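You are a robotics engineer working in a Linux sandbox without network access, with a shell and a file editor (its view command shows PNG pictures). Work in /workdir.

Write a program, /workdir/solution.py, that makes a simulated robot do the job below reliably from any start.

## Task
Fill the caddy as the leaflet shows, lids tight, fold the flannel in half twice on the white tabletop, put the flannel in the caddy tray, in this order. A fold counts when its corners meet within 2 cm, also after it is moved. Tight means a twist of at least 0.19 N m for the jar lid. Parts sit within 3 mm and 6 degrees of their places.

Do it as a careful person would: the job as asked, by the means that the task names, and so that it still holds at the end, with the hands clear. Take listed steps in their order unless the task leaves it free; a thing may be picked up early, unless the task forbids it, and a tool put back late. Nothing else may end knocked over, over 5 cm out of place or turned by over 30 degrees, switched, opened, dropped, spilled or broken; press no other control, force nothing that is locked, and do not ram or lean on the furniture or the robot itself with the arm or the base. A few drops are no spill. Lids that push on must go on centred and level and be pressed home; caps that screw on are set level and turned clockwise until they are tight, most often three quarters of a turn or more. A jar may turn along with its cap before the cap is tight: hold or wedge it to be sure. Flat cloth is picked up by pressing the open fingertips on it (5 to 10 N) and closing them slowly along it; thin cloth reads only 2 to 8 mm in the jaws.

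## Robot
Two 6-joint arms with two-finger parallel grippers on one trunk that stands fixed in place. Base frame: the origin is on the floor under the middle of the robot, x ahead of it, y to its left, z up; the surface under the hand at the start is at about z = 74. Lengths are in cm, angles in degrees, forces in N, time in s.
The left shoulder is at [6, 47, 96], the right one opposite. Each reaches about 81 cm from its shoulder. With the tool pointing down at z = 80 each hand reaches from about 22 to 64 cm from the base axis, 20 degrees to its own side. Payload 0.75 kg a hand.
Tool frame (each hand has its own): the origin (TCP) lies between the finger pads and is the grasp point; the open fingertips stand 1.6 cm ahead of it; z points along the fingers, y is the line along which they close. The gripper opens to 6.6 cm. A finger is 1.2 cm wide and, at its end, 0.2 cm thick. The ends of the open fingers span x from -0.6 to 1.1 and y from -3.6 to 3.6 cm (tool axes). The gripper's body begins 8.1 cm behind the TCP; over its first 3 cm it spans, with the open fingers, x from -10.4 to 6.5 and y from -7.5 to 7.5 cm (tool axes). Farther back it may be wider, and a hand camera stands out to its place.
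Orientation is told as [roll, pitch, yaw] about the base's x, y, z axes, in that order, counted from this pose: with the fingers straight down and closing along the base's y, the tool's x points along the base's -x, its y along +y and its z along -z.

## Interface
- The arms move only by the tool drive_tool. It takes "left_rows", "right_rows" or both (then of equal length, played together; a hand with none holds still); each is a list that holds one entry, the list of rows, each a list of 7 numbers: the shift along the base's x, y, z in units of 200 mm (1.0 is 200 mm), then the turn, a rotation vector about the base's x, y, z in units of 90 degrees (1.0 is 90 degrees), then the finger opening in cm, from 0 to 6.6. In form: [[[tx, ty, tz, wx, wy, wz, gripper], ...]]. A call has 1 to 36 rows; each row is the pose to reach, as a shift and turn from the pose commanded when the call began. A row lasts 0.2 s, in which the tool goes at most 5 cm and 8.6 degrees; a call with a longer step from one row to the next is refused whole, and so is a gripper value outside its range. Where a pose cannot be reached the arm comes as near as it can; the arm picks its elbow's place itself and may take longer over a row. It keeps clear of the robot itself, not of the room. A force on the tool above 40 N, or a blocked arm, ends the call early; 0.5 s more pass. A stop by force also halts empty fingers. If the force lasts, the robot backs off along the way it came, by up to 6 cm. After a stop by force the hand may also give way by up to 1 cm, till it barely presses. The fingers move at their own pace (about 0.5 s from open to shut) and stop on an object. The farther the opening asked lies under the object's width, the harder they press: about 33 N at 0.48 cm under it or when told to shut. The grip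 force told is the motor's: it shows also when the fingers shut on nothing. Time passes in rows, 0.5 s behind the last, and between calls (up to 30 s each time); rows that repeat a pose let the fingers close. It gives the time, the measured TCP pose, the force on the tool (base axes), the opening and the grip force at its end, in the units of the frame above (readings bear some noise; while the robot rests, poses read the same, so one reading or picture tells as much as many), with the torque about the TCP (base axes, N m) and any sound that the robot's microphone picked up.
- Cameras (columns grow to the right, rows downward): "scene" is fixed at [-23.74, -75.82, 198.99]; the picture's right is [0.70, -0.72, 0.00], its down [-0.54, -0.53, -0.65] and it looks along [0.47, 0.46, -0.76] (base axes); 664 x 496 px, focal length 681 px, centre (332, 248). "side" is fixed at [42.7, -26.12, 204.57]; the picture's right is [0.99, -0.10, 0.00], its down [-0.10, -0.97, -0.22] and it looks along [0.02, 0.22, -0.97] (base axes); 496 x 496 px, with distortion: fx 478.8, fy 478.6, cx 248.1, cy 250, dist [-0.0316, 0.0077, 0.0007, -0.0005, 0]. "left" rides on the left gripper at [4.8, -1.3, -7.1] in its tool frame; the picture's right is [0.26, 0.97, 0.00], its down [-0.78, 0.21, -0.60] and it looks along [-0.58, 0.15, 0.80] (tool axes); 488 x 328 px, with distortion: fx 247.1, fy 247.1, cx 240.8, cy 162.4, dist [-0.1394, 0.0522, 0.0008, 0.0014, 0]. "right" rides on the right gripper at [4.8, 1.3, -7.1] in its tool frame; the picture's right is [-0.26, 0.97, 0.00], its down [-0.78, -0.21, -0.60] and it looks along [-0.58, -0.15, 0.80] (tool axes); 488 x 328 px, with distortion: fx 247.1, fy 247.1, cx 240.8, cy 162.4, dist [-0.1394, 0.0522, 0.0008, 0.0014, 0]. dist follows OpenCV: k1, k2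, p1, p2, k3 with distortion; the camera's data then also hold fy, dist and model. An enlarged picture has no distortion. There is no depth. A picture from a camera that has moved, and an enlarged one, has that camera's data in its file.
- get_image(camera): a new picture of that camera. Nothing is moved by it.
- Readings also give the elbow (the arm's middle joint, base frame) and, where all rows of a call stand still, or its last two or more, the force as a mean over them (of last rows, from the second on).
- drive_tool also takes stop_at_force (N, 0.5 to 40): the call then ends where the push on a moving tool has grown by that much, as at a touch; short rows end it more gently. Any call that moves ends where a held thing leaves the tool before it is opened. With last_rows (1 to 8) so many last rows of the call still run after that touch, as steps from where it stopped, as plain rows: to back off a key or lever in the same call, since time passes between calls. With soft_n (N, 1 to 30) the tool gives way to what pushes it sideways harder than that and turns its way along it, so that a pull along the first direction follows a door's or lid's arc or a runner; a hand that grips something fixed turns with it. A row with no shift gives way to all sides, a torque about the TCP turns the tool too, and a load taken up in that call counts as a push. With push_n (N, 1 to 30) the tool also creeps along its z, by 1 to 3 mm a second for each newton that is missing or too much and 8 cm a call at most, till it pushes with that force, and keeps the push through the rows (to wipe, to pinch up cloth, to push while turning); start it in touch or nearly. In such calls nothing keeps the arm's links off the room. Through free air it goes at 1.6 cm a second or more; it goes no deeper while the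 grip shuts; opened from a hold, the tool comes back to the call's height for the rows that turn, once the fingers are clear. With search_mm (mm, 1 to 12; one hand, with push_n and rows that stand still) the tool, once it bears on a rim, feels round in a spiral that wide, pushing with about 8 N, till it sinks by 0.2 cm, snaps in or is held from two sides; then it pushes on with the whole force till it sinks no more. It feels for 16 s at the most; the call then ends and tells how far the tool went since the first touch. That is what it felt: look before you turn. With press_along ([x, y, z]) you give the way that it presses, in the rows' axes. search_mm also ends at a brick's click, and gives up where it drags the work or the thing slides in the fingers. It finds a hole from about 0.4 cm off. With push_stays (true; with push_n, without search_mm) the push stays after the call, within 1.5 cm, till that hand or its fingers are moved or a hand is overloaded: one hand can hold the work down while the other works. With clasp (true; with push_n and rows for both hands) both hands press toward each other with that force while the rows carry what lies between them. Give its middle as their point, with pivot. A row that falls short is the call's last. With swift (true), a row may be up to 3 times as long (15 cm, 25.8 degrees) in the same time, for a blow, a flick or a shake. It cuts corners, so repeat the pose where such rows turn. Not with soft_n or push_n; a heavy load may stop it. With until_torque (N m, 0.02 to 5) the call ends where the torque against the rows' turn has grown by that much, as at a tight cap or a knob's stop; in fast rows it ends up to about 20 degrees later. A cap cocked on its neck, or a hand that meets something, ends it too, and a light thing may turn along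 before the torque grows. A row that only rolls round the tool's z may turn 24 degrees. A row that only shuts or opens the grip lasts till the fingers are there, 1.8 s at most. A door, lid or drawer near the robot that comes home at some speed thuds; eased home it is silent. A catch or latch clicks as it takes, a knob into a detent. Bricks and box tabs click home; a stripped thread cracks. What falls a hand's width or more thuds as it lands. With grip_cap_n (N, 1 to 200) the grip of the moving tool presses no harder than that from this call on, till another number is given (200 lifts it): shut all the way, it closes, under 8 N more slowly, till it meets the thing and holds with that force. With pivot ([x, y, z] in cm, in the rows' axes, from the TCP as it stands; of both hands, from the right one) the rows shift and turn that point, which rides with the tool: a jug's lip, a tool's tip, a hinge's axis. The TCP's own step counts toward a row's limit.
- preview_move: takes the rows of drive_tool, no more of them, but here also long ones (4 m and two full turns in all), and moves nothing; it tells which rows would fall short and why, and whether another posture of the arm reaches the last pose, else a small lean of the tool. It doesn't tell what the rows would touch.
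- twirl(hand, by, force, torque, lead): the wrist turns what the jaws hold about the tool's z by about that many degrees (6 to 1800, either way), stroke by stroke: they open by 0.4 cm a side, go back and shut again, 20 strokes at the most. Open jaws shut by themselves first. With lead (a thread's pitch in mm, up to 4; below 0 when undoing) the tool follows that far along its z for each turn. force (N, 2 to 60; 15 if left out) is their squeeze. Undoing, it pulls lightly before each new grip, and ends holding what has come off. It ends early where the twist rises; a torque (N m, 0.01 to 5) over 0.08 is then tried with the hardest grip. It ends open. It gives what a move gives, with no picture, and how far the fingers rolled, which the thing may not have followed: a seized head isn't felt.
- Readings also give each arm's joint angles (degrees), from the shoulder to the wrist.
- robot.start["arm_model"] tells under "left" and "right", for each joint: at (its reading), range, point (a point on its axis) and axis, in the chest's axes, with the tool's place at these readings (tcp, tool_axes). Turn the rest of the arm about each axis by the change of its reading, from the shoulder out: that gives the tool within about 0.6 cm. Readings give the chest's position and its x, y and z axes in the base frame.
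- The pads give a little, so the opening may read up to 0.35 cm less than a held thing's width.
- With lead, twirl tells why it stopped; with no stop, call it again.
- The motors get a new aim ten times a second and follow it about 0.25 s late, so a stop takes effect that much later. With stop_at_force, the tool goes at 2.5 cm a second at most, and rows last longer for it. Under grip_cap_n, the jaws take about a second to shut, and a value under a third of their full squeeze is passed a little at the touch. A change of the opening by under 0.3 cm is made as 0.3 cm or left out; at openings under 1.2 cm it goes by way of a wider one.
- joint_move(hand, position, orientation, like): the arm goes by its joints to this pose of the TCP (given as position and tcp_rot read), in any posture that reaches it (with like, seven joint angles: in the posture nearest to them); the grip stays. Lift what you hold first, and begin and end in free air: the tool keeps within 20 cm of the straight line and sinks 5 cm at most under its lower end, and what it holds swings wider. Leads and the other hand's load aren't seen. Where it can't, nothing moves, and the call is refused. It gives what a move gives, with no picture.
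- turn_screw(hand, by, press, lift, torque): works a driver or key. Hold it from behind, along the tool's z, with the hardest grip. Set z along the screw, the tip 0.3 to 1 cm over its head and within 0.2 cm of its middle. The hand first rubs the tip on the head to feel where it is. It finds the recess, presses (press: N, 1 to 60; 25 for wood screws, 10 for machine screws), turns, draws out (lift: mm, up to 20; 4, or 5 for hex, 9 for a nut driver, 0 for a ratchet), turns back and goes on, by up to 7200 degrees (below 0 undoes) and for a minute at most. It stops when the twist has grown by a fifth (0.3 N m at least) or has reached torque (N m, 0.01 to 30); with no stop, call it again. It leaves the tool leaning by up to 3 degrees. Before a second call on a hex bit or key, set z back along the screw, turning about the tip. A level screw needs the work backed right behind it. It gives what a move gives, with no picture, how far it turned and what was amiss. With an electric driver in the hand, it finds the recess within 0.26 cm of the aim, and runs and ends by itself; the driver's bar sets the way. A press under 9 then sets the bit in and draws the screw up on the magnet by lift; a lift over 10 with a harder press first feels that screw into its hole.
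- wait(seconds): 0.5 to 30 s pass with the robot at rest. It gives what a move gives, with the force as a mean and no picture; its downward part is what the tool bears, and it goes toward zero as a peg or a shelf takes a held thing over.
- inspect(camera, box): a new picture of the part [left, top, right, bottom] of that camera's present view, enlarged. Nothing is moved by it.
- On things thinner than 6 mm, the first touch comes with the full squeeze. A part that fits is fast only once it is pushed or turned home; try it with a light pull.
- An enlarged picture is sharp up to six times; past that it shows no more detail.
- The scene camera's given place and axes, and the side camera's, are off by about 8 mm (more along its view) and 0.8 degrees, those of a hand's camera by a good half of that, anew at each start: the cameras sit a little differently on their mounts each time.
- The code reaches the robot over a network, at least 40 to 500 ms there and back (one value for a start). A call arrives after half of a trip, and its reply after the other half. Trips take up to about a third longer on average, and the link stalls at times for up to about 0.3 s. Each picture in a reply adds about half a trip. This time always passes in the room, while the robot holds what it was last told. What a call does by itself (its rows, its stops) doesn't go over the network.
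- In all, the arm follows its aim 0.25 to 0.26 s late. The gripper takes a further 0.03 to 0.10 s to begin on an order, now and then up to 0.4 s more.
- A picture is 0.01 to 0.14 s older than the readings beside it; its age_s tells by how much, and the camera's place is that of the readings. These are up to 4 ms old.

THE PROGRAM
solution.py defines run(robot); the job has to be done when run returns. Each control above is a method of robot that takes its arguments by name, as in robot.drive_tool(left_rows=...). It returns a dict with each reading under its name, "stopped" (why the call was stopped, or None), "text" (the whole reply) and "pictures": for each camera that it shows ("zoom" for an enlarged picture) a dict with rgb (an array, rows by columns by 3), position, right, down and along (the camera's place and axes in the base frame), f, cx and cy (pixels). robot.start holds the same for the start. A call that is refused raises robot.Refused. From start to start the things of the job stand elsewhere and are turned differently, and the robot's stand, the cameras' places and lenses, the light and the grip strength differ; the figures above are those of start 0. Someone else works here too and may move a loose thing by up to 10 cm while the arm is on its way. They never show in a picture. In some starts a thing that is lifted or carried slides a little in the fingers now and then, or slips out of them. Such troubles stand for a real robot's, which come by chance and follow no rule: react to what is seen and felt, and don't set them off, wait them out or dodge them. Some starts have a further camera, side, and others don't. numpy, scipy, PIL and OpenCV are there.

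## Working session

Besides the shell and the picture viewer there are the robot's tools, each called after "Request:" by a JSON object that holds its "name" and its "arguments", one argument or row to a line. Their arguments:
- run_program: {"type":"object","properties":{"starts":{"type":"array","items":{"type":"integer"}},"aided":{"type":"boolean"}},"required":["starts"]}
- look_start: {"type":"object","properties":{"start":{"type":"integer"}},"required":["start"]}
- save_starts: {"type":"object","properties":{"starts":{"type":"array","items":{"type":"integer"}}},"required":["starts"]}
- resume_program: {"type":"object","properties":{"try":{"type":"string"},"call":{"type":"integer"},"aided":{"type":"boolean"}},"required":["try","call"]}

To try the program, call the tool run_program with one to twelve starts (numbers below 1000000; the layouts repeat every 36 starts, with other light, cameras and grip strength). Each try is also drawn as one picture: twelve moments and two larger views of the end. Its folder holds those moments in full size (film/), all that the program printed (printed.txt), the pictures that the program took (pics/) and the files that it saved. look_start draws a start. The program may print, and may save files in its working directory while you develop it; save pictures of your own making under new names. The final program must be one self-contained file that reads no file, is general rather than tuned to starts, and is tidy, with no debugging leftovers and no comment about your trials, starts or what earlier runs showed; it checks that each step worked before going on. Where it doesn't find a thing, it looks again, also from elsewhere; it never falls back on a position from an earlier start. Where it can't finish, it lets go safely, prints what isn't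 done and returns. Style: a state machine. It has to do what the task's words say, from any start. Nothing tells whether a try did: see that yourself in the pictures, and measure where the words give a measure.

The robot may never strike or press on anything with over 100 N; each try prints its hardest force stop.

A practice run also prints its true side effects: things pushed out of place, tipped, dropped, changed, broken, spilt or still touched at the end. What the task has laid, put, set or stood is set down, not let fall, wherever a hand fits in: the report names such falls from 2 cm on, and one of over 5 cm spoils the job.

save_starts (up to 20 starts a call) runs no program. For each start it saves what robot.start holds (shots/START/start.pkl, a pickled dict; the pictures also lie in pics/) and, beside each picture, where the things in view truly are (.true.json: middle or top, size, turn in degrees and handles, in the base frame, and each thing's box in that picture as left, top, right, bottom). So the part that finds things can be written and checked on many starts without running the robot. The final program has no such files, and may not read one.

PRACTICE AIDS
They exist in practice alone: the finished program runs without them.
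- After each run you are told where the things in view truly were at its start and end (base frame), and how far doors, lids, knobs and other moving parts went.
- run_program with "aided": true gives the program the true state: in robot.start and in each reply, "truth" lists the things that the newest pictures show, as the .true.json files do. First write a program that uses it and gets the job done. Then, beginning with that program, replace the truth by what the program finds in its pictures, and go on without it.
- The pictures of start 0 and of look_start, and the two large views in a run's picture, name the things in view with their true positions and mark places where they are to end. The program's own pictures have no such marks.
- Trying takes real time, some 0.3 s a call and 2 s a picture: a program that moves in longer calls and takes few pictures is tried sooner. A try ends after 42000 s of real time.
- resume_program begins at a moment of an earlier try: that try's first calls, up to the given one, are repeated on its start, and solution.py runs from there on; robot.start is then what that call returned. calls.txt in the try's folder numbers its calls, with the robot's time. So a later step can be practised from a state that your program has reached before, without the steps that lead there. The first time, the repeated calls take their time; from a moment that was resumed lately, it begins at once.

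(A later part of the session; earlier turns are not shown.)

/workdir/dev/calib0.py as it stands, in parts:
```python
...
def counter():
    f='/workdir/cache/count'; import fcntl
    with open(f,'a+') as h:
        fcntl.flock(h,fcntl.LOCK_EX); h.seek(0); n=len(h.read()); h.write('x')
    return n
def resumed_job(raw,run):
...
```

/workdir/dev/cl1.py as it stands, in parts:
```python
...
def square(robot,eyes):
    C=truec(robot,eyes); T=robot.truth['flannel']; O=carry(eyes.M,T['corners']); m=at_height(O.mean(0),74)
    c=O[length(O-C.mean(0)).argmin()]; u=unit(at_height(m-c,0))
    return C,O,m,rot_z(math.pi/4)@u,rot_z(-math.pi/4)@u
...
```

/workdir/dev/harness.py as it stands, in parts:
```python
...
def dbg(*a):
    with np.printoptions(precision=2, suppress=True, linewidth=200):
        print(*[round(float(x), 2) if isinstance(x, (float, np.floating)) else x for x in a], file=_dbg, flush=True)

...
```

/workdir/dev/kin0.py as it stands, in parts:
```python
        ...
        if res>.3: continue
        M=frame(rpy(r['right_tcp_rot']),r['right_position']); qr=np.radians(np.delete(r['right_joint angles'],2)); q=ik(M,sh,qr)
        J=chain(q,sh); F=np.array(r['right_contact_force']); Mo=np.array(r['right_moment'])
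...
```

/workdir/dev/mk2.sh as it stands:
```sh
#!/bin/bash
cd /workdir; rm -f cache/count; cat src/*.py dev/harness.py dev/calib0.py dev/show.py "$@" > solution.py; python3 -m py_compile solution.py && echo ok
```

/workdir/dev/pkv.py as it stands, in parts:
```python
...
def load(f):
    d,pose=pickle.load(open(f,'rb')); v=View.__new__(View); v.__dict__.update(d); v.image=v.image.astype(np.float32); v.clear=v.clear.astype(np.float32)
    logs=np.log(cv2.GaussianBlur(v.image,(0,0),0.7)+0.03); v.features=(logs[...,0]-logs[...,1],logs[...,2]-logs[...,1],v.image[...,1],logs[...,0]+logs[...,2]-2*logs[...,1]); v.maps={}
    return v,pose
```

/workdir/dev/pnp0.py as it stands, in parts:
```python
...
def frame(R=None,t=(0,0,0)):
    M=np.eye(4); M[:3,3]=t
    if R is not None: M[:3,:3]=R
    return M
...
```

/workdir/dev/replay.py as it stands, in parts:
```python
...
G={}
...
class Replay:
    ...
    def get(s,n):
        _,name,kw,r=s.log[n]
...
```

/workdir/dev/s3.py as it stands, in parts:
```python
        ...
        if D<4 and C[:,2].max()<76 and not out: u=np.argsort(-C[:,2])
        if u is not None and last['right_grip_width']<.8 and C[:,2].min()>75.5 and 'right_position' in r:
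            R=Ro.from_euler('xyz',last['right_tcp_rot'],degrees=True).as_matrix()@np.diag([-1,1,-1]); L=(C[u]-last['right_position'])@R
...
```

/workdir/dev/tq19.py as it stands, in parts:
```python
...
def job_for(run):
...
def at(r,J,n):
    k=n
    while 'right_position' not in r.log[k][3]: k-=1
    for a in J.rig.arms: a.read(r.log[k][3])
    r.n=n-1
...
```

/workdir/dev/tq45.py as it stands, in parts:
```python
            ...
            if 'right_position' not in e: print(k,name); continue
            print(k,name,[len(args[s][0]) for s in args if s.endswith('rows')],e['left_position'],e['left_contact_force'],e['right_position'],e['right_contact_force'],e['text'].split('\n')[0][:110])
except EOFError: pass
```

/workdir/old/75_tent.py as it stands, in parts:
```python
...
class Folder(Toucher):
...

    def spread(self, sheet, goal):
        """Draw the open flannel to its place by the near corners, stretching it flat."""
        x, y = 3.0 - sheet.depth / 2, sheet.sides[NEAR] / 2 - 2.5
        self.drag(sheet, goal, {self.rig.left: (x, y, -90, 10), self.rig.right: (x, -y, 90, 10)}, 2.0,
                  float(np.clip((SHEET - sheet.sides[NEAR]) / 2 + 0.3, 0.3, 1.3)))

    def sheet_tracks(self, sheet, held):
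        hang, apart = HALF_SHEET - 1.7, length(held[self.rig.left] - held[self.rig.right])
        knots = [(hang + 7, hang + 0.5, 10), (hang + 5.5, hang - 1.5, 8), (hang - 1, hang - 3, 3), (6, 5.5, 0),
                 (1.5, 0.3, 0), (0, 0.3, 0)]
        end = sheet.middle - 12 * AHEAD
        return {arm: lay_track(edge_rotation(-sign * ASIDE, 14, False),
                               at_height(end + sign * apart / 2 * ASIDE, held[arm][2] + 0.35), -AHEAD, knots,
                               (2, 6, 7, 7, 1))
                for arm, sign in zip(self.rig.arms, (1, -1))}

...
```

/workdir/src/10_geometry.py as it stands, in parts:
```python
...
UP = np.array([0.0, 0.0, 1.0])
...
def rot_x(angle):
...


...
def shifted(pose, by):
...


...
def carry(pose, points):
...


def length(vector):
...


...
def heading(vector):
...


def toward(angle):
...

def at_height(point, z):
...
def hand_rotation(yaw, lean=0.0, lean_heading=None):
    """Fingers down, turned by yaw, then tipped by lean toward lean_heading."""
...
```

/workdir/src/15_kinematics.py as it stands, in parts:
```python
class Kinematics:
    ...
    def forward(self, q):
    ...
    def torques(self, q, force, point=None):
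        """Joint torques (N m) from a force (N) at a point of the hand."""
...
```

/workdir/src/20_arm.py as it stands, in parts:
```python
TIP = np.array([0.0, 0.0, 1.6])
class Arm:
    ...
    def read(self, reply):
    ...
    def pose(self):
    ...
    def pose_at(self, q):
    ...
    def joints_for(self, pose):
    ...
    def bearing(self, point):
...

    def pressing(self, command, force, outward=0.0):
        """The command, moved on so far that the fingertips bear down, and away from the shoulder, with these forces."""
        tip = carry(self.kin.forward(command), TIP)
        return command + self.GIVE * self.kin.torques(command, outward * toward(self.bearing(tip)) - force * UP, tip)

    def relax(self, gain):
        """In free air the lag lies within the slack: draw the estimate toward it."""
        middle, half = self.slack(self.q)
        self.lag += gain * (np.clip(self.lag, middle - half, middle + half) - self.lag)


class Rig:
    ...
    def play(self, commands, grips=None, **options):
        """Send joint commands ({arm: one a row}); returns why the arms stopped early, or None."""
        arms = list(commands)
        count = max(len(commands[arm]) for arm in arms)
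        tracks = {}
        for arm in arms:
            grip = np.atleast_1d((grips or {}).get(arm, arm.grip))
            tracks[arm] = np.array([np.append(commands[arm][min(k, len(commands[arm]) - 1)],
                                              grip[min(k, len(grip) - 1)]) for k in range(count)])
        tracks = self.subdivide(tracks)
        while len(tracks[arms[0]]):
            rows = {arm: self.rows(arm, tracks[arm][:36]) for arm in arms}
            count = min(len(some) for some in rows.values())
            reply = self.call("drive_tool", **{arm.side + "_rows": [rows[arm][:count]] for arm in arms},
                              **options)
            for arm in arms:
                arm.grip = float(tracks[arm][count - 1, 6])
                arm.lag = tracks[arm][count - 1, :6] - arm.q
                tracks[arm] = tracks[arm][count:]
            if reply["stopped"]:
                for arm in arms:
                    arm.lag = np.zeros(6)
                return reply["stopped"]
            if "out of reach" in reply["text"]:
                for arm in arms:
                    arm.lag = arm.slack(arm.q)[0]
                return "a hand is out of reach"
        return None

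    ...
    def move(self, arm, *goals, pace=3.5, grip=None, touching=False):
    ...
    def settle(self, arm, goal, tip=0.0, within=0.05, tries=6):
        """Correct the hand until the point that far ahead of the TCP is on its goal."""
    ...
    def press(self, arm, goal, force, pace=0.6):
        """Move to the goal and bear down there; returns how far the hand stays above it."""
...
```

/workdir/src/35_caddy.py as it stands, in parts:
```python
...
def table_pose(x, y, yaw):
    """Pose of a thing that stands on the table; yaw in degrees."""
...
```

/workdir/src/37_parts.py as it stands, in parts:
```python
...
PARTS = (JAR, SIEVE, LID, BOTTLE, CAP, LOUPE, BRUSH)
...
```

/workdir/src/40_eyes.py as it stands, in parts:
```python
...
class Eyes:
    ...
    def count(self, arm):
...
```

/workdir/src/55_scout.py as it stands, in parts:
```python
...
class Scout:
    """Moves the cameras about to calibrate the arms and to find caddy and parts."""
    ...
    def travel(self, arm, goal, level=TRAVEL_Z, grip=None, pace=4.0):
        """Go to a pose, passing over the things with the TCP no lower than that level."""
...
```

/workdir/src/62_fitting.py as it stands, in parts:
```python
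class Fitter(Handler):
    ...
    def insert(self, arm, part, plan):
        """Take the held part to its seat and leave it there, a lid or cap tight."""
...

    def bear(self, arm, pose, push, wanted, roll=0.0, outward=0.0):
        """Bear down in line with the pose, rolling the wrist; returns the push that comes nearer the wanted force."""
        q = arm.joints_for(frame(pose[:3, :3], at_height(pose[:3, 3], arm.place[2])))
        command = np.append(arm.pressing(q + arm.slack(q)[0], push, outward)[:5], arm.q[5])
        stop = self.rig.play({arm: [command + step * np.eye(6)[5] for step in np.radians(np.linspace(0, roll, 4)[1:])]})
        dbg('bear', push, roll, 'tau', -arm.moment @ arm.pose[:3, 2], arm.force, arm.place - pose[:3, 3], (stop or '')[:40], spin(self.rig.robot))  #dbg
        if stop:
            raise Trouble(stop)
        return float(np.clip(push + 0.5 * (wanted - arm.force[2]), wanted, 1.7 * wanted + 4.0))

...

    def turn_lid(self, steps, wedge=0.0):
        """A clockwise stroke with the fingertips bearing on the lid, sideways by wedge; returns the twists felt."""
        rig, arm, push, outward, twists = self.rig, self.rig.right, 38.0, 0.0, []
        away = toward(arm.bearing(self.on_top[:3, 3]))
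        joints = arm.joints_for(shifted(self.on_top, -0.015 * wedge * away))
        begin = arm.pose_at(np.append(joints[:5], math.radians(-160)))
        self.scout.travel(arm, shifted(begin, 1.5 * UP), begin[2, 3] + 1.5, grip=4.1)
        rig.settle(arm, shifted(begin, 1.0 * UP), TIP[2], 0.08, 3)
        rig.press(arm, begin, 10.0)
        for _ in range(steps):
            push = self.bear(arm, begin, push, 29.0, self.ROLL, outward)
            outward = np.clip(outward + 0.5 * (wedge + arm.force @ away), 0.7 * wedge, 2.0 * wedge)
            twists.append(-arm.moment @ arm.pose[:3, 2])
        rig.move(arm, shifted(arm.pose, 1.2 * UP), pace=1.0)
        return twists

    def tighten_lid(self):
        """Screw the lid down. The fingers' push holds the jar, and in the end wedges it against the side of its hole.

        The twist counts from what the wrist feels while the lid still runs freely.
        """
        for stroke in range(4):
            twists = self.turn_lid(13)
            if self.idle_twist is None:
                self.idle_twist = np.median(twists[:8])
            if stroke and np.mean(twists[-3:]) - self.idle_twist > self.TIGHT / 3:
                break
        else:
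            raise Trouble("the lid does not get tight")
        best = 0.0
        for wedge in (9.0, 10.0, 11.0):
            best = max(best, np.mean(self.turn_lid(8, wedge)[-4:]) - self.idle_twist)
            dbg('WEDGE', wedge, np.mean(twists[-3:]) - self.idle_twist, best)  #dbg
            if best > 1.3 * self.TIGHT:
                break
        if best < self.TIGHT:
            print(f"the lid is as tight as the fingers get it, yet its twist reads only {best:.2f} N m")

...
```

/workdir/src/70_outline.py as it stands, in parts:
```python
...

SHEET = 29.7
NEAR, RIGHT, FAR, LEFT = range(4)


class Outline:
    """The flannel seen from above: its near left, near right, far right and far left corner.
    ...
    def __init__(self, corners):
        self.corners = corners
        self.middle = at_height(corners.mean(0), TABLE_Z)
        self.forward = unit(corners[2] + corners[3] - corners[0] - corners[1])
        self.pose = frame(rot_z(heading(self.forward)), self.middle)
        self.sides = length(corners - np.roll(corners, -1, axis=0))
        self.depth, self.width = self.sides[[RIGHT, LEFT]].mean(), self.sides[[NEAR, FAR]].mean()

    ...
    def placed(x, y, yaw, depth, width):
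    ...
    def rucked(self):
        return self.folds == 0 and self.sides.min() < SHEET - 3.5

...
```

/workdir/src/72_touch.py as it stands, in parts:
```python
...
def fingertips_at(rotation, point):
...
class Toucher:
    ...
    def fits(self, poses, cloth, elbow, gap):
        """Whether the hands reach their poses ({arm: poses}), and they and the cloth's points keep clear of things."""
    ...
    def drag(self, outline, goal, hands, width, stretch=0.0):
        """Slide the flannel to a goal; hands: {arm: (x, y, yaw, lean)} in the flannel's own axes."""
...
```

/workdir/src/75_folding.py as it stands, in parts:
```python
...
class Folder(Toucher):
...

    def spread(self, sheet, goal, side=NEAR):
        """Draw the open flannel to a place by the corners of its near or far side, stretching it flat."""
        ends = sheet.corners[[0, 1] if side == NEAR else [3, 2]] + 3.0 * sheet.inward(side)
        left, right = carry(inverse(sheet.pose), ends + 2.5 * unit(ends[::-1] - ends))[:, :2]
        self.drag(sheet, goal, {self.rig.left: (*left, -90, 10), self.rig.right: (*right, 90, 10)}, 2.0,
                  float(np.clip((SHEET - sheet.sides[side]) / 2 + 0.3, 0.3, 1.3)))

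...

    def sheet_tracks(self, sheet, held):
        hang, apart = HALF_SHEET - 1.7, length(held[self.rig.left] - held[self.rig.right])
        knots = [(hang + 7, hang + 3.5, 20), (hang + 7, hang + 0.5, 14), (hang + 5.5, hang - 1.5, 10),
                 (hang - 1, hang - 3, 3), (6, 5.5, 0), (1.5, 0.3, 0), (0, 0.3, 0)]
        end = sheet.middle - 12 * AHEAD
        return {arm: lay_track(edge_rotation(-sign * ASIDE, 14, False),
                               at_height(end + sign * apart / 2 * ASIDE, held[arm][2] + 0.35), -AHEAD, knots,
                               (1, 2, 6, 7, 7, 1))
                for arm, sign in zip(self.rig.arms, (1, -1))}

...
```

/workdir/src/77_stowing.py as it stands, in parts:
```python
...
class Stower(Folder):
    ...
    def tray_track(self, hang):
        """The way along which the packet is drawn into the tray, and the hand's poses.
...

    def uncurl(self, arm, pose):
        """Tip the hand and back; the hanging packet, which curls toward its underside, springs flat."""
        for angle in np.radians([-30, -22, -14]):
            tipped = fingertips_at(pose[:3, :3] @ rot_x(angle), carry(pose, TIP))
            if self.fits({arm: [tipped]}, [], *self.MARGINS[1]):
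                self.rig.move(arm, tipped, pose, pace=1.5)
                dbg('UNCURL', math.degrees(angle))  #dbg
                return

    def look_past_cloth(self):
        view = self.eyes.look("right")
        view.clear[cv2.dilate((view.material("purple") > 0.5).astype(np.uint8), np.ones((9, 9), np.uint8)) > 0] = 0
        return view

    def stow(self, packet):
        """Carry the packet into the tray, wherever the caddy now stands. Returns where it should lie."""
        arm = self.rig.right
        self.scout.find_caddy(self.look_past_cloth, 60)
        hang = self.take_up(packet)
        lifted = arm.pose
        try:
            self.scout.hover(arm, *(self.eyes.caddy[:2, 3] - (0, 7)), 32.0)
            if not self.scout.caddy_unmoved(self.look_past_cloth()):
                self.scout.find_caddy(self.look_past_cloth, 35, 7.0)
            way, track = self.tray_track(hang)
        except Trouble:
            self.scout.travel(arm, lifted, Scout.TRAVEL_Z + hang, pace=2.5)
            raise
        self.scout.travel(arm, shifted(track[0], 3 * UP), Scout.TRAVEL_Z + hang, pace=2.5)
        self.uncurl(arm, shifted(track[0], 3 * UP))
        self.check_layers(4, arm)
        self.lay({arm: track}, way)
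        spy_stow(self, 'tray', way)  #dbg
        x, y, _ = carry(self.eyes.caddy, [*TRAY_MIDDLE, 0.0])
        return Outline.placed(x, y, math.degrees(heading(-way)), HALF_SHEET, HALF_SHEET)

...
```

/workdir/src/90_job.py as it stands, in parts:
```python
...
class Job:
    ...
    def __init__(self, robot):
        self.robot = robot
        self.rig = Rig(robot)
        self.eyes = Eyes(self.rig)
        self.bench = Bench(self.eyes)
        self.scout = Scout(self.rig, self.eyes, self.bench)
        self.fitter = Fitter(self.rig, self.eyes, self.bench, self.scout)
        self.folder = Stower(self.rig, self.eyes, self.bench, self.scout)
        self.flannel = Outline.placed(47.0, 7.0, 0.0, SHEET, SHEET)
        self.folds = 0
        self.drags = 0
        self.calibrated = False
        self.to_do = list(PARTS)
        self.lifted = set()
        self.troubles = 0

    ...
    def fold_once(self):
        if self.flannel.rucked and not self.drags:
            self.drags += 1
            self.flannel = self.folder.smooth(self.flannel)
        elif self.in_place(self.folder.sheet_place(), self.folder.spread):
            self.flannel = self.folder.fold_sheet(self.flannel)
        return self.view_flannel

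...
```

```bash
cd /workdir && python3 - <<'Q'
def sub(f,a,b):
    s=open(f).read(); assert s.count(a)==1,(f,a,s.count(a)); open(f,'w').write(s.replace(a,b))
def between(f,a,b,new):
    s=open(f).read(); i=s.index(a); j=s.index(b,i); open(f,'w').write(s[:i]+new+s[j:])
between('src/75_folding.py','    def spread(self','    def sheet_tracks','''    def spread(self, sheet, goal):
        """Draw the open flannel to its place by the near corners, stretching it flat."""
        x, y = 3.0 - sheet.depth / 2, sheet.sides[NEAR] / 2 - 2.5
        self.drag(sheet, goal, {self.rig.left: (x, y, -90, 10), self.rig.right: (x, -y, 90, 10)}, 2.0,
                  float(np.clip((SHEET - sheet.sides[NEAR]) / 2 + 0.3, 0.3, 1.3)))

    def smooth(self, sheet):
        """Draw the rucks out of the open flannel along its shorter diagonal."""
        left, right = sheet.corners[[[0, 2], [3, 1]][sheet.diagonals.argmin()]]
        diagonal = Outline.placed(*(left + right)[:2] / 2, math.degrees(heading(left - right)) - 90, SHEET, SHEET)
        y = length(left - right) / 2 - 3.5
        self.drag(diagonal, diagonal, {self.rig.left: (0, y, -90, 10), self.rig.right: (0, -y, 90, 10)}, 2.0,
                  min((DIAGONAL - length(left - right)) / 2 + 0.4, 4.0))

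''')
sub('src/70_outline.py','SHEET = 29.7\n','SHEET = 29.7\nDIAGONAL = SHEET * math.sqrt(2)\n')
sub('src/70_outline.py','        self.depth, self.width =','        self.diagonals = length(corners[:2] - corners[2:])\n        self.depth, self.width =')
sub('src/70_outline.py','''        return self.folds == 0 and self.sides.min() < SHEET - 3.5''','''        """Whether the flannel lies open, but far from square."""
        return self.folds == 0 and (self.sides.min() < SHEET - 3.0 or np.ptp(self.diagonals) > 2.0)''')
sub('src/90_job.py','''        if self.flannel.rucked and not self.drags:
            self.drags += 1
            self.flannel = self.folder.smooth(self.flannel)
''','''        if self.flannel.rucked and self.smoothings < self.DRAGS:
            self.smoothings += 1
            self.folder.smooth(self.flannel)
''')
sub('src/90_job.py','        self.drags = 0\n        self.cal','        self.drags = 0\n        self.smoothings = 0\n        self.cal')
between('src/77_stowing.py','    def uncurl','    def look_past_cloth','''    def uncurl(self, arm, pose, way, level):
        """On the way to a pose, tip the hand and back: the packet, which curls toward its underside, springs flat."""
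        places = [pose] + [frame(pose[:3, :3], at_height(pose[:3, 3] + step * way, level)) for step in (4, 8, 12, 16)]
        for angle, place in itertools.product(np.radians([-30, -22, -14]), places):
            tipped = fingertips_at(place[:3, :3] @ rot_x(angle), carry(place, TIP))
            if self.fits({arm: [place, tipped]}, [], *self.MARGINS[1]):
                dbg('UNCURL', math.degrees(angle), length(place[:2, 3] - pose[:2, 3]))  #dbg
                self.scout.travel(arm, place, level, pace=2.5)
                self.rig.move(arm, tipped, place, pace=1.5)
                if place is pose:
                    return
                break
        self.scout.travel(arm, pose, level, pace=2.5)

''')
sub('src/77_stowing.py','''        self.scout.travel(arm, shifted(track[0], 3 * UP), Scout.TRAVEL_Z + hang, pace=2.5)
        self.uncurl(arm, shifted(track[0], 3 * UP))
''','''        self.uncurl(arm, shifted(track[0], 3 * UP), way, Scout.TRAVEL_Z + hang)
''')
between('src/20_arm.py','    def pressing','    def relax','''    def pressing(self, command, force, sideways=0.0):
        """The command, moved on so far that the fingertips bear down, and round the shoulder, with these forces."""
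        tip = carry(self.kin.forward(command), TIP)
        push = sideways * toward(self.bearing(tip) + math.pi / 2) - force * UP
        return command + self.GIVE * self.kin.torques(command, push, tip)

''')
sub('src/62_fitting.py','roll=0.0, outward=0.0','roll=0.0, sideways=0.0')
sub('src/62_fitting.py','push, outward)[:5]','push, sideways)[:5]')
between('src/62_fitting.py','    def turn_lid','    def tighten_lid','''    def turn_lid(self, steps, wedge=0.0):
        """A clockwise stroke with the fingertips bearing on the lid, sideways by wedge; returns the twists felt.

        It ends early where the twist is far beyond tight or the fingertips wander off.
        """
        rig, arm, push, twists = self.rig, self.rig.right, 38.0, []
        begin = arm.pose_at(np.append(arm.joints_for(self.on_top)[:5], math.radians(-160)))
        self.scout.travel(arm, shifted(begin, 1.5 * UP), begin[2, 3] + 1.5, grip=4.1)
        rig.settle(arm, shifted(begin, 1.0 * UP), TIP[2], 0.08, 3)
        rig.press(arm, begin, 10.0)
        for step in range(steps):
            push = self.bear(arm, begin, push, 29.0, self.ROLL, wedge * min(step / 2, 1))
            twists.append(-arm.moment @ arm.pose[:3, 2])
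            if step > 1 and np.mean(twists[-2:]) > 2.1 * self.TIGHT or length((arm.place - begin[:3, 3])[:2]) > 0.9:
                break
        rig.move(arm, shifted(arm.pose, 1.2 * UP), pace=1.0)
        return twists

''')
import pickle
f=open('runs/188_start10084/log.pkl','rb')
try:
    while True:
        k,name,a,e=pickle.load(f)
        if name=='drive_tool' and 190<k<300 and (e['right_contact_force'][2]<15): print(k,e['right_position'],e['right_joint angles'][-1],e['right_grip_width'],end=' | ') if abs(e['right_grip_width']-4.1)<.3 else 0
except EOFError: pass
Q
grep -n "pressing(" src/*.py | grep -v "def " | cut -c1-170
dev/mk2.sh dev/exp88.py; cat > dev/tq47.py <<'Q'
import sys; sys.path.insert(0,'/workdir/dev')
from tq19 import *
r,J=job_for('188_start10083'); F=J.folder; R=J.rig.right; J.bench.seated=list(PARTS); J.scout.travel=lambda *a,**k:None; J.rig.move=lambda *a,**k:None
out=[]; G['dbg']=lambda *a: out.append(a)
seen=set()
for f in sorted(glob.glob('/workdir/shots/*/pics/*scene.true.json')):
    n=int(f.split('/')[3])%36
    if n in seen: continue
    seen.add(n); T=json.load(open(f)); T=T if isinstance(T,list) else sum((v if isinstance(v,list) else [v] for v in T.values()),[])
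    c=next(t for t in T if isinstance(t,dict) and t.get('name')=='caddy'); J.eyes.caddy=table_pose(*c['centre'][:2],c['yaw']); out.clear()
    way,track=F.tray_track(10.3); F.uncurl(R,shifted(track[0],3*UP),way,Scout.TRAVEL_Z+10.3)
    print(n,[np.round(o[1:]).tolist() for o in out if o[0]=='UNCURL'],end='; ')
Q
python3 dev/tq47.py
```

```text
202 [37.46, -20.99, 84.32] -21.0 4.11 | 203 [37.4, -20.96, 83.59] -159.4 4.11 | 204 [37.43, -20.92, 83.29] -160.0 4.11 | 219 [37.54, -20.75, 83.6] 143.6 4.11 | 220 [37.57, -21.0, 83.68] -21.2 4.11 | 221 [37.59, -20.93, 83.82] -159.9 4.11 | 222 [37.53, -20.96, 83.21] -159.9 4.11 | 237 [37.48, -20.68, 83.42] 130.7 4.11 | 238 [37.55, -20.99, 83.77] -34.6 4.11 | 239 [37.43, -21.09, 83.88] -159.7 4.11 | 240 [37.37, -21.03, 83.28] -160.2 4.11 | 241 [37.4, -21.02, 82.37] -160.3 4.11 | 250 [37.46, -20.8, 83.59] 19.4 4.11 | 251 [37.4, -21.11, 83.82] -145.9 4.11 | 252 [37.39, -21.11, 83.84] -160.1 4.11 | 253 [37.4, -21.04, 83.38] -160.0 4.11 | 254 [37.42, -21.03, 82.37] -160.0 4.11 | 263 [37.71, -20.71, 83.65] 19.4 4.11 | 264 [37.31, -21.1, 83.9] -146.2 4.11 | 265 [37.29, -21.17, 83.95] -160.2 4.11 | 266 [37.26, -21.18, 83.3] -159.9 4.11 | 267 [37.44, -21.02, 83.33] -160.4 4.11 | 268 [37.46, -21.0, 83.34] -160.4 4.11 | 269 [37.32, -20.95, 82.39] -159.8 4.11 | 278 [37.48, -20.9, 83.58] 24.4 4.11 | src/20_arm.py:245:        stop = self.play({arm: commands + [arm.pressing(commands[-1], f) for f in forces]})
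src/62_fitting.py:95:        command = np.append(arm.pressing(q + arm.slack(q)[0], push, sideways)[:5], arm.q[5])
src/72_touch.py:122:        self.play({arm: rows + [arm.pressing(rows[-1], f) for f in (2, 4, 5)] for arm, rows in down.items()})
src/72_touch.py:130:            commands[arm] = [arm.pressing(base + (there - here) * part, f)
src/72_touch.py:176:            stop = rig.play({arm: [arm.pressing(*row) for row in zip(rows, forces)] + rows[-1:]})
src/72_touch.py:244:        commands = {arm: [arm.pressing(command, 4.5) for command in
ok
0 [[-30.0, 0.0]]; 1 [[-30.0, 0.0]]; 10 [[-30.0, 8.0]]; 28 [[-30.0, 0.0]]; 29 [[-30.0, 0.0]]; 30 [[-30.0, 0.0]]; 31 [[-30.0, 0.0]]; 32 [[-30.0, 0.0]]; 33 [[-30.0, 0.0]]; 11 [[-30.0, 0.0]]; 12 [[-30.0, 0.0]]; 13 [[-30.0, 0.0]]; 14 [[-30.0, 0.0]]; 15 [[-30.0, 0.0]]; 16 [[-30.0, 0.0]]; 17 [[-30.0, 0.0]]; 18 [[-30.0, 0.0]]; 19 [[-30.0, 0.0]]; 2 [[-30.0, 8.0]]; 20 [[-30.0, 0.0]]; 21 [[-30.0, 4.0]]; 22 [[-30.0, 0.0]]; 23 [[-30.0, 0.0]]; 24 [[-30.0, 0.0]]; 25 [[-30.0, 0.0]]; 26 [[-30.0, 0.0]]; 27 [[-30.0, 8.0]]; 3 [[-30.0, 12.0]]; 34 [[-30.0, 12.0]]; 35 [[-30.0, 0.0]]; 4 [[-30.0, 0.0]]; 5 [[-30.0, 0.0]]; 6 [[-30.0, 4.0]]; 7 [[-30.0, 0.0]]; 8 [[-30.0, 0.0]]; 9 [[-30.0, 0.0]]; 
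```

```bash
cd /workdir && cat > dev/exp99.py <<'Q'
def main(raw):
    robot,job=resumed_job(raw,'188_start10084'); rig=job.rig; L,R=rig.arms; F=job.fitter; v=counter()
    f=open('/workdir/runs/188_start10084/log.pkl','rb')
    while True:
        k,name,a,e=_pk.load(f)
        if k==222: break
    q=R.q; R.read(e); F.on_top=frame(hand_rotation(0.),R.tip-1.0*UP+1.6*UP); R.q=q
    for w in [(0,6,9,12),(0,-6,-9,-12)][v%2]:
        t=F.turn_lid(8,w); dbg('W',w,np.array(t))
Q
dev/mk2.sh dev/rs.py dev/exp99.py; grep -n "def spin" -A5 dev/*.py | cut -c1-200 | head -8
```

```text
ok
dev/cl19.py:8:def spine_of(robot,eyes,v):
dev/cl19.py-9-    O=carry(eyes.M,robot.truth['flannel']['corners']); O=O[np.argsort(O@v)]; d=unit(at_height(O[2]-O[3],0)); n=np.cross(d,UP); n*=np.sign(n@v); return at_height(O[2:].mean(0),74),n
dev/cl19.py-10-def slide_packet(rig,arm,p0,h0,p1,h1,lean=12,F=5,stay=False):
dev/cl19.py-11-    def R(p,h): return min((hand_rotation(h+s,rad(lean),arm.bearing(p)) for s in (0,math.pi)),key=lambda R:abs(arm.joints_for(tip_at(R,p))[5]))
dev/cl19.py-12-    def level(R): y=R[:,1]; return turn(swing(y,unit(at_height(y,0))))@R
dev/cl19.py-13-    R0=level(R(p0,h0)); R1=rot_z(h1-h0)@R0; rig.move(arm,tip_pose(R0,p0+10*UP)); hold,a=land(rig,{arm:(R0,p0)},6.6,F,74.3); z=a[arm][2]
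--
dev/show.py:17:def spin(robot):
```

Request:
{"name": "resume_program", "arguments": {
  "try": "188_start10084",
  "call": 237,
  "aided": true
}}

```text
start 10084: the program ran to its end; ended at 539 s after 58 calls; force stops 0; side effects: none; picture: runs/189_start10084/film.png
truly, at the start (base frame, cm): caddy middle [45.1, -30.3, 75.5], turned -108.0 degrees; soaking jar middle [50.6, 52.4, 76.8], turned 92.0 degrees; ring sieve middle [41.0, 31.6, 76.3], turned 24.0 degrees; silver wash bottle middle [32.1, -8.8, 78.5], turned 175.0 degrees; eye loupe middle [27.9, 37.3, 76.2], turned 118.0 degrees; ring brush middle [34.3, 33.1, 78.5], turned -107.0 degrees; jar lid middle [57.5, 27.4, 74.7], turned -25.0 degrees; bottle cap middle [47.5, 21.1, 75.0], turned -12.0 degrees; flannel middle [48.2, 4.5, 74.2], its own corners [[31.9, 17.2, 74.1], [34.9, -11.2, 74.3], [64.5, -8.3, 74.1], [61.6, 20.2, 74.1]], 96% lying open; white tabletop top [56.2, 7.5, 74.0], turned -90.0 degrees; caddy tray top [49.5, -31.7, 74.8], turned -108.0 degrees
truly, at the end (base frame, cm): caddy middle [45.1, -30.4, 75.5], turned -107.0 degrees; soaking jar middle [37.3, -21.2, 77.6], turned 159.0 degrees; ring sieve middle [37.2, -21.1, 77.5], turned 127.0 degrees; silver wash bottle middle [32.1, -8.8, 78.5], turned 175.0 degrees; eye loupe middle [27.9, 37.3, 76.2], turned 118.0 degrees; ring brush middle [34.3, 33.1, 78.5], turned -107.0 degrees; jar lid middle [37.3, -21.2, 80.0], turned 89.0 degrees; bottle cap middle [47.5, 21.1, 75.0], turned -12.0 degrees; flannel middle [48.2, 4.5, 74.2], its own corners [[31.9, 17.2, 74.1], [34.9, -11.2, 74.3], [64.5, -8.3, 74.1], [61.6, 20.2, 74.1]], 96% lying open; white tabletop top [56.2, 7.5, 74.0], turned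 -90.0 degrees; caddy tray top [49.4, -31.7, 74.8], turned -107.0 degrees; leaflet middle [78.0, -11.5, 87.3], turned -90.0 degrees
```

Request:
{"name": "resume_program", "arguments": {
  "try": "188_start10084",
  "call": 237,
  "aided": true
}}

```text
start 10084: the program ran to its end; ended at 535 s after 56 calls; force stops 0; side effects: none; picture: runs/190_start10084/film.png
truly, at the start (base frame, cm): caddy middle [45.1, -30.3, 75.5], turned -108.0 degrees; soaking jar middle [50.6, 52.4, 76.8], turned 92.0 degrees; ring sieve middle [41.0, 31.6, 76.3], turned 24.0 degrees; silver wash bottle middle [32.1, -8.8, 78.5], turned 175.0 degrees; eye loupe middle [27.9, 37.3, 76.2], turned 118.0 degrees; ring brush middle [34.3, 33.1, 78.5], turned -107.0 degrees; jar lid middle [57.5, 27.4, 74.7], turned -25.0 degrees; bottle cap middle [47.5, 21.1, 75.0], turned -12.0 degrees; flannel middle [48.2, 4.5, 74.2], its own corners [[31.9, 17.2, 74.1], [34.9, -11.2, 74.3], [64.5, -8.3, 74.1], [61.6, 20.2, 74.1]], 96% lying open; white tabletop top [56.2, 7.5, 74.0], turned -90.0 degrees; caddy tray top [49.5, -31.7, 74.8], turned -108.0 degrees
truly, at the end (base frame, cm): caddy middle [45.1, -30.4, 75.5], turned -107.0 degrees; soaking jar middle [37.4, -21.4, 77.6], turned 159.0 degrees; silver wash bottle middle [32.1, -8.8, 78.5], turned 175.0 degrees; eye loupe middle [27.9, 37.3, 76.2], turned 118.0 degrees; ring brush middle [34.3, 33.1, 78.5], turned -107.0 degrees; jar lid middle [37.4, -21.4, 80.0], turned 92.0 degrees; bottle cap middle [47.5, 21.1, 75.0], turned -12.0 degrees; flannel middle [48.2, 4.5, 74.2], its own corners [[31.9, 17.2, 74.1], [34.9, -11.2, 74.3], [64.5, -8.3, 74.1], [61.6, 20.2, 74.1]], 96% lying open; white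 tabletop top [56.2, 7.5, 74.0], turned -90.0 degrees; caddy tray top [49.4, -31.7, 74.8], turned -107.0 degrees; leaflet middle [78.0, -11.5, 87.3], turned -90.0 degrees
```

```bash
cd /workdir && cat runs/189_*/debug.txt runs/190_*/debug.txt | cut -c1-130
```

```text
bear 38.0 24.0 tau 0.25 [-3.4 -4.7 20. ] [ 0.1  -0.07  0.16]  (67.0, 58.0)
bear 42.5 24.0 tau 0.26 [-1.7 -3.  22.9] [ 0.06 -0.13  0.17]  (67.0, 36.0)
bear 45.55 24.0 tau 0.26 [-2.  -2.7 28. ] [ 0.02 -0.15  0.16]  (67.0, 13.0)
bear 46.05 24.0 tau 0.31 [-2.9 -1.9 29.5] [-0.02 -0.19  0.14]  (67.0, -9.0)
bear 45.8 24.0 tau 0.28 [-5.  -5.6 27.4] [-0.13 -0.15  0.13]  (69.0, -30.0)
bear 46.6 24.0 tau 0.31 [-2.8 -2.2 28.8] [-0.23 -0.11  0.15]  (69.0, -52.0)
bear 46.7 24.0 tau 0.33 [ 0.4 -0.3 29.7] [-0.26 -0.03  0.13]  (69.0, -74.0)
bear 46.35 24.0 tau 0.29 [-6.  -4.6 26.3] [-0.26  0.04  0.14]  (70.0, -96.0)
W 0 [0.25 0.26 0.26 0.31 0.28 0.31 0.33 0.29]
bear 38.0 24.0 tau 0.14 [ 0.9  1.4 21.8] [ 0.   -0.03  0.15]  (70.0, -119.0)
bear 41.6 24.0 tau 0.19 [ 0.9 -0.6 23.7] [-0.01 -0.05  0.14]  (69.0, -141.0)
bear 44.25 24.0 tau 0.31 [ 0.3 -3.1 25.7] [-0.02 -0.07  0.14]  (70.0, -163.0)
bear 45.9 24.0 tau 0.31 [-1.4 -3.7 27.2] [-0.03 -0.07  0.13]  (70.0, 175.0)
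bear 46.8 24.0 tau 0.35 [-2.8 -5.2 29.7] [-0.05 -0.07  0.13]  (69.0, 154.0)
bear 46.45 24.0 tau 0.37 [-0.6 -3.2 31.1] [-0.08 -0.03  0.13]  (69.0, 133.0)
bear 45.4 24.0 tau 0.3 [-3.9 -5.1 26. ] [-0.12 -0.03  0.13]  (69.0, 111.0)
bear 46.9 24.0 tau 0.3 [ 1.9  0.3 30.7] [-0.13  0.01  0.13]  (70.0, 89.0)
W 6 [0.14 0.19 0.31 0.31 0.35 0.37 0.3  0.3 ]
bear 38.0 24.0 tau 0.17 [-3.5 -3.8 21.7] [-0.06 -0.07  0.15]  (69.0, 66.0)
bear 41.65 24.0 tau 0.22 [-1.5 -1.6 23.9] [-0.13 -0.11  0.13]  (69.0, 44.0)
bear 44.2 24.0 tau 0.21 [-0.1 -2.6 29.5] [-0.15 -0.08  0.13]  (70.0, 21.0)
bear 43.95 24.0 tau 0.24 [-2.  -4.3 29.2] [-0.17 -0.05  0.15]  (69.0, 0.0)
bear 43.85 24.0 tau 0.21 [-1.6 -4.  24.6] [-0.18 -0.01  0.15]  (70.0, -23.0)
bear 46.05 24.0 tau 0.24 [-0.9 -2.2 26.8] [-0.19  0.06  0.13]  (70.0, -45.0)
bear 47.15 24.0 tau 0.23 [-0.8 -2.3 28.9] [-0.21  0.1   0.13]  (70.0, -67.0)
bear 47.2 24.0 tau 0.29 [-1.4 -3.4 28.6] [-0.22  0.18  0.12]  (70.0, -89.0)
W 9 [0.17 0.22 0.21 0.24 0.21 0.24 0.23 0.29]
bear 38.0 24.0 tau 0.23 [-0.8 -0.4 21.5] [ 0.04 -0.05  0.15]  (70.0, -113.0)
bear 41.75 24.0 tau 0.21 [-1.2 -3.3 24.1] [-0.04 -0.11  0.14]  (69.0, -135.0)
bear 44.2 24.0 tau 0.2 [ 2.7 -1.4 26.7] [-0.08 -0.09  0.13]  (70.0, -158.0)
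bear 45.35 24.0 tau 0.23 [ 1.7 -3.7 27.6] [-0.13 -0.08  0.11]  (70.0, -180.0)
bear 46.05 24.0 tau 0.16 [-1.6 -5.  27.2] [-0.17 -0.04  0.12]  (69.0, 158.0)
bear 46.95 24.0 tau 0.31 [-2.2 -3.6 27.4] [-0.19  0.02  0.14]  (70.0, 135.0)
bear 47.75 24.0 tau 0.32 [-0.9 -2.9 29. ] [-0.23  0.06  0.14]  (70.0, 113.0)
bear 47.75 24.0 tau 0.32 [-5.  -5.1 27.2] [-0.29  0.14  0.15]  (70.0, 90.0)
W 12 [0.23 0.21 0.2  0.23 0.16 0.31 0.32 0.32]
bear 38.0 24.0 tau 0.21 [-1.4 -2.6 20.7] [ 0.11 -0.08  0.16]  (67.0, 58.0)
bear 42.15 24.0 tau 0.23 [-2.3 -3.6 22. ] [ 0.05 -0.14  0.17]  (67.0, 36.0)
bear 45.65 24.0 tau 0.12 [-4.2 -5.7 25.4] [-0.09 -0.02  0.14]  (67.0, 19.0)
bear 47.45 24.0 tau 0.23 [-2.  -2.4 28.1] [-0.11  0.01  0.13]  (67.0, -3.0)
bear 47.9 24.0 tau 0.15 [-1.7 -2.6 27.3] [-0.12  0.03  0.13]  (67.0, -25.0)
bear 48.75 24.0 tau 0.21 [ 2.2  2.1 28.5] [-0.12  0.03  0.15]  (66.0, -47.0)
bear 49.0 24.0 tau 0.3 [-2.7 -2.7 28.5] [-0.15  0.01  0.15]  (67.0, -70.0)
bear 49.25 24.0 tau 0.26 [-5.2 -5.6 26.4] [-0.2   0.01  0.16]  (67.0, -92.0)
W 0 [0.21 0.23 0.12 0.23 0.15 0.21 0.3  0.26]
bear 38.0 24.0 tau 0.25 [-2.  -2.3 18. ] [ 0.01 -0.03  0.14]  (67.0, -115.0)
bear 43.5 24.0 tau 0.12 [ 1.1 -0.6 24.7] [ 0.02 -0.08  0.13]  (67.0, -137.0)
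bear 45.65 24.0 tau 0.16 [-3.5 -2.6 25.8] [ 0.05 -0.09  0.13]  (67.0, -160.0)
bear 47.25 24.0 tau 0.17 [-1.4 -1.6 28.9] [ 0.05 -0.11  0.15]  (67.0, 178.0)
bear 47.3 24.0 tau 0.16 [-5.1 -4.5 28.3] [ 0.01 -0.16  0.15]  (66.0, 156.0)
bear 47.65 24.0 tau 0.21 [-1.1 -0.8 30.5] [-0.05 -0.16  0.15]  (67.0, 133.0)
bear 46.9 24.0 tau 0.23 [-3.6 -2.8 29.1] [-0.12 -0.13  0.12]  (67.0, 111.0)
bear 46.85 24.0 tau 0.29 [-4.4 -1.8 28.9] [-0.17 -0.08  0.12]  (67.0, 89.0)
W -6 [0.25 0.12 0.16 0.17 0.16 0.21 0.23 0.29]
bear 38.0 24.0 tau 0.13 [ 2.2  2.2 19.5] [-0.03  0.04  0.16]  (67.0, 66.0)
bear 42.75 24.0 tau 0.16 [-2.6 -0.6 23.8] [-0.04 -0.03  0.14]  (67.0, 44.0)
bear 45.35 24.0 tau 0.07 [ 1.4  1.6 26.6] [-0.02 -0.04  0.14]  (66.0, 22.0)
bear 46.55 24.0 tau 0.13 [ 1.1  2.1 27.5] [ 0.05 -0.09  0.14]  (67.0, -1.0)
bear 47.3 24.0 tau 0.16 [-0.8  0.1 30.2] [ 0.03 -0.1   0.13]  (67.0, -23.0)
bear 46.7 24.0 tau 0.23 [-2.7 -0.2 26. ] [-0.01 -0.16  0.14]  (67.0, -45.0)
bear 48.2 24.0 tau 0.24 [ 0.5  1.  29.3] [-0.08 -0.14  0.14]  (67.0, -68.0)
bear 48.05 24.0 tau 0.26 [-4.  -1.7 29.1] [-0.16 -0.11  0.13]  (67.0, -90.0)
W -9 [0.13 0.16 0.07 0.13 0.16 0.23 0.24 0.26]
bear 38.0 24.0 tau 0.22 [-0.7 -0.1 23.5] [-0.05  0.15  0.16]  (67.0, -113.0)
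bear 40.75 24.0 tau 0.11 [-4.5 -3.7 21.4] [-0.06  0.04  0.13]  (67.0, -135.0)
bear 44.55 24.0 tau 0.11 [-2.3  0.3 25.7] [0.09 0.01 0.15]  (67.0, -158.0)
bear 46.2 24.0 tau 0.19 [-2.1  0.  27.8] [ 0.1  -0.09  0.16]  (67.0, -180.0)
bear 46.8 24.0 tau 0.26 [ 0.2  1.3 28.4] [ 0.08 -0.11  0.16]  (67.0, 158.0)
bear 47.1 24.0 tau 0.29 [ 1.   2.5 28.5] [ 0.05 -0.13  0.15]  (67.0, 136.0)
bear 47.35 24.0 tau 0.24 [-0.3  2.3 30.3] [-0.   -0.16  0.14]  (67.0, 114.0)
bear 46.7 24.0 tau 0.28 [-1.7  0.1 31.3] [-0.03 -0.14  0.14]  (67.0, 93.0)
W -12 [0.22 0.11 0.11 0.19 0.26 0.29 0.24 0.28]
```

```bash
cd /workdir && python3 - <<'Q'
def sub(f,a,b):
    s=open(f).read(); assert s.count(a)==1,(f,a,s.count(a)); open(f,'w').write(s.replace(a,b))
f='src/62_fitting.py'
sub(f,'''        rig, arm, push, twists = self.rig, self.rig.right, 38.0, []
''','''        rig, arm, push, sideways, twists = self.rig, self.rig.right, 38.0, 0.5 * wedge, []
        aside = toward(arm.bearing(self.on_top[:3, 3]) + math.pi / 2)
''')
sub(f,'''self.ROLL, wedge * min(step / 2, 1))
''','''self.ROLL, sideways)
            sideways = np.clip(sideways + 0.8 * (wedge + arm.force @ aside), 0.0, 3.0 * wedge)
''')
sub('dev/exp99.py','[(0,6,9,12),(0,-6,-9,-12)]','[(6,9),(9,12),(8,8)]')
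sub('dev/exp99.py','v%2','v%3')
Q
dev/mk2.sh dev/rs.py dev/exp99.py
```

```text
ok
```

Request:
{"name": "resume_program", "arguments": {
  "try": "188_start10084",
  "call": 237,
  "aided": true
}}

```text
start 10084: the program ran to its end; ended at 482 s after 28 calls; force stops 0; side effects: none; picture: runs/191_start10084/film.png
truly, at the start (base frame, cm): caddy middle [45.1, -30.3, 75.5], turned -108.0 degrees; soaking jar middle [50.6, 52.4, 76.8], turned 92.0 degrees; ring sieve middle [41.0, 31.6, 76.3], turned 24.0 degrees; silver wash bottle middle [32.1, -8.8, 78.5], turned 175.0 degrees; eye loupe middle [27.9, 37.3, 76.2], turned 118.0 degrees; ring brush middle [34.3, 33.1, 78.5], turned -107.0 degrees; jar lid middle [57.5, 27.4, 74.7], turned -25.0 degrees; bottle cap middle [47.5, 21.1, 75.0], turned -12.0 degrees; flannel middle [48.2, 4.5, 74.2], its own corners [[31.9, 17.2, 74.1], [34.9, -11.2, 74.3], [64.5, -8.3, 74.1], [61.6, 20.2, 74.1]], 96% lying open; white tabletop top [56.2, 7.5, 74.0], turned -90.0 degrees; caddy tray top [49.5, -31.7, 74.8], turned -108.0 degrees
truly, at the end (base frame, cm): caddy middle [45.1, -30.4, 75.5], turned -107.0 degrees; soaking jar middle [37.3, -21.3, 77.6], turned -173.0 degrees; silver wash bottle middle [32.1, -8.8, 78.5], turned 175.0 degrees; eye loupe middle [27.9, 37.3, 76.2], turned 118.0 degrees; ring brush middle [34.3, 33.1, 78.5], turned -107.0 degrees; jar lid middle [37.3, -21.3, 80.0], turned 114.0 degrees; bottle cap middle [47.5, 21.1, 75.0], turned -12.0 degrees; flannel middle [48.2, 4.5, 74.2], its own corners [[31.9, 17.2, 74.1], [34.9, -11.2, 74.3], [64.5, -8.3, 74.1], [61.6, 20.2, 74.1]], 96% lying open; white tabletop top [56.2, 7.5, 74.0], turned -90.0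 degrees; caddy tray top [49.4, -31.7, 74.8], turned -107.0 degrees; leaflet middle [78.0, -11.5, 87.3], turned -90.0 degrees
```

Request:
{"name": "resume_program", "arguments": {
  "try": "188_start10084",
  "call": 237,
  "aided": true
}}

```text
start 10084: the program ran to its end; ended at 476 s after 24 calls; force stops 0; side effects: none; picture: runs/192_start10084/film.png
truly, at the start (base frame, cm): caddy middle [45.1, -30.3, 75.5], turned -108.0 degrees; soaking jar middle [50.6, 52.4, 76.8], turned 92.0 degrees; ring sieve middle [41.0, 31.6, 76.3], turned 24.0 degrees; silver wash bottle middle [32.1, -8.8, 78.5], turned 175.0 degrees; eye loupe middle [27.9, 37.3, 76.2], turned 118.0 degrees; ring brush middle [34.3, 33.1, 78.5], turned -107.0 degrees; jar lid middle [57.5, 27.4, 74.7], turned -25.0 degrees; bottle cap middle [47.5, 21.1, 75.0], turned -12.0 degrees; flannel middle [48.2, 4.5, 74.2], its own corners [[31.9, 17.2, 74.1], [34.9, -11.2, 74.3], [64.5, -8.3, 74.1], [61.6, 20.2, 74.1]], 96% lying open; white tabletop top [56.2, 7.5, 74.0], turned -90.0 degrees; caddy tray top [49.5, -31.7, 74.8], turned -108.0 degrees
truly, at the end (base frame, cm): caddy middle [45.0, -30.4, 75.5], turned -107.0 degrees; soaking jar middle [37.4, -21.3, 77.6], turned -47.0 degrees; silver wash bottle middle [32.1, -8.8, 78.5], turned 175.0 degrees; eye loupe middle [27.9, 37.3, 76.2], turned 118.0 degrees; ring brush middle [34.3, 33.1, 78.5], turned -107.0 degrees; jar lid middle [37.4, -21.3, 80.0], turned -122.0 degrees; bottle cap middle [47.5, 21.1, 75.0], turned -12.0 degrees; flannel middle [48.2, 4.5, 74.2], its own corners [[31.9, 17.2, 74.1], [34.9, -11.2, 74.3], [64.5, -8.3, 74.1], [61.6, 20.2, 74.1]], 96% lying open; white tabletop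 top [56.2, 7.5, 74.0], turned -90.0 degrees; caddy tray top [49.4, -31.7, 74.8], turned -107.0 degrees; leaflet middle [78.0, -11.5, 87.3], turned -90.0 degrees
```

```bash
cd /workdir && cat runs/191_*/debug.txt runs/192_*/debug.txt | cut -c1-130
```

```text
bear 38.0 24.0 tau 0.24 [-3.7 -5.6 20.3] [ 0.11 -0.06  0.16]  (67.0, 58.0)
bear 42.35 24.0 tau 0.23 [-0.9 -3.1 22.2] [ 0.06 -0.13  0.14]  (67.0, 35.0)
bear 45.75 24.0 tau 0.21 [ 1.  -4.6 28.1] [ 0.02 -0.16  0.13]  (67.0, 13.0)
bear 46.2 24.0 tau 0.09 [-0.2 -3.5 25.1] [-0.17  0.06  0.14]  (70.0, -3.0)
bear 48.15 24.0 tau 0.31 [-0.2 -2.9 26.8] [-0.15  0.13  0.12]  (69.0, -24.0)
bear 49.25 24.0 tau 0.15 [ 1.3 -2.9 26.7] [-0.15  0.12  0.12]  (69.0, -46.0)
bear 50.4 24.0 tau 0.34 [ 1.5 -2.2 29.4] [-0.14  0.12  0.12]  (69.0, -68.0)
bear 50.2 24.0 tau 0.22 [ 4.  -2.8 30. ] [-0.09  0.15  0.13]  (69.0, -90.0)
W 6 [0.24 0.23 0.21 0.09 0.31 0.15 0.34 0.22]
bear 38.0 24.0 tau 0.21 [-2.3 -3.4 19.3] [ 0.07 -0.04  0.15]  (69.0, -113.0)
bear 42.85 24.0 tau 0.17 [ 3.7 -0.4 22.8] [ 0.07 -0.07  0.15]  (69.0, -136.0)
bear 45.95 24.0 tau 0.2 [ 1.1 -4.2 26.3] [ 0.02 -0.07  0.14]  (69.0, -157.0)
bear 47.3 24.0 tau 0.39 [ 1.7 -4.2 28.3] [ 0.02 -0.08  0.15]  (69.0, -179.0)
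bear 47.65 24.0 tau 0.37 [ 4.7 -3.2 29.7] [-0.03 -0.03  0.15]  (73.0, 161.0)
bear 47.3 24.0 tau 0.12 [ 6.1 -2.7 23.4] [0.09 0.37 0.17]  (73.0, 155.0)
bear 50.1 24.0 tau 0.17 [ 9.4 -0.2 22.6] [0.28 0.34 0.2 ]  (74.0, 137.0)
bear 53.3 24.0 tau 0.27 [ 7.9 -3.  24.3] [0.47 0.08 0.18]  (74.0, 115.0)
W 9 [0.21 0.17 0.2  0.39 0.37 0.12 0.17 0.27]
bear 38.0 24.0 tau 0.19 [-3.4 -5.7 20.5] [ 0.1  -0.08  0.16]  (67.0, 58.0)
bear 42.25 24.0 tau 0.17 [-0.7 -4.8 22.4] [ 0.05 -0.13  0.17]  (67.0, 35.0)
bear 45.55 24.0 tau 0.14 [ 4.7 -4.4 22.1] [-0.01 -0.16  0.16]  (67.0, 12.0)
bear 49.0 24.0 tau 0.07 [-1.1 -4.9 25.1] [-0.19  0.15  0.14]  (75.0, -2.0)
bear 50.95 24.0 tau 0.26 [ 3.3 -0.5 24.1] [-0.23  0.56  0.13]  (75.0, -11.0)
bear 53.3 24.0 tau 0.35 [ 9.1  1.6 21.3] [-0.08  0.93  0.2 ]  (75.0, -14.0)
W 9 [0.19 0.17 0.14 0.07 0.26 0.35]
bear 38.0 24.0 tau 0.14 [ 0.3 -3.6 19.3] [ 0.07 -0.02  0.15]  (75.0, -38.0)
bear 42.85 24.0 tau 0.28 [ 2.2 -2.8 23.7] [ 0.08 -0.06  0.14]  (75.0, -61.0)
bear 45.5 24.0 tau 0.34 [ 3.4 -4.7 26.5] [ 0.07 -0.09  0.16]  (75.0, -83.0)
bear 46.75 24.0 tau 0.24 [ 2.9 -5.  25.7] [ 0.02 -0.09  0.17]  (75.0, -104.0)
bear 48.4 24.0 tau 0.17 [ 6.8 -2.5 20.2] [-0.02  0.49  0.18]  (75.0, -108.0)
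bear 52.8 24.0 tau 0.24 [10.9  0.8 21. ] [0.03 0.82 0.21]  (75.0, -112.0)
bear 53.3 24.0 tau 0.3 [11.5 -0.4 22.1] [0.11 0.95 0.23]  (75.0, -121.0)
W 12 [0.14 0.28 0.34 0.24 0.17 0.24 0.3 ]
```

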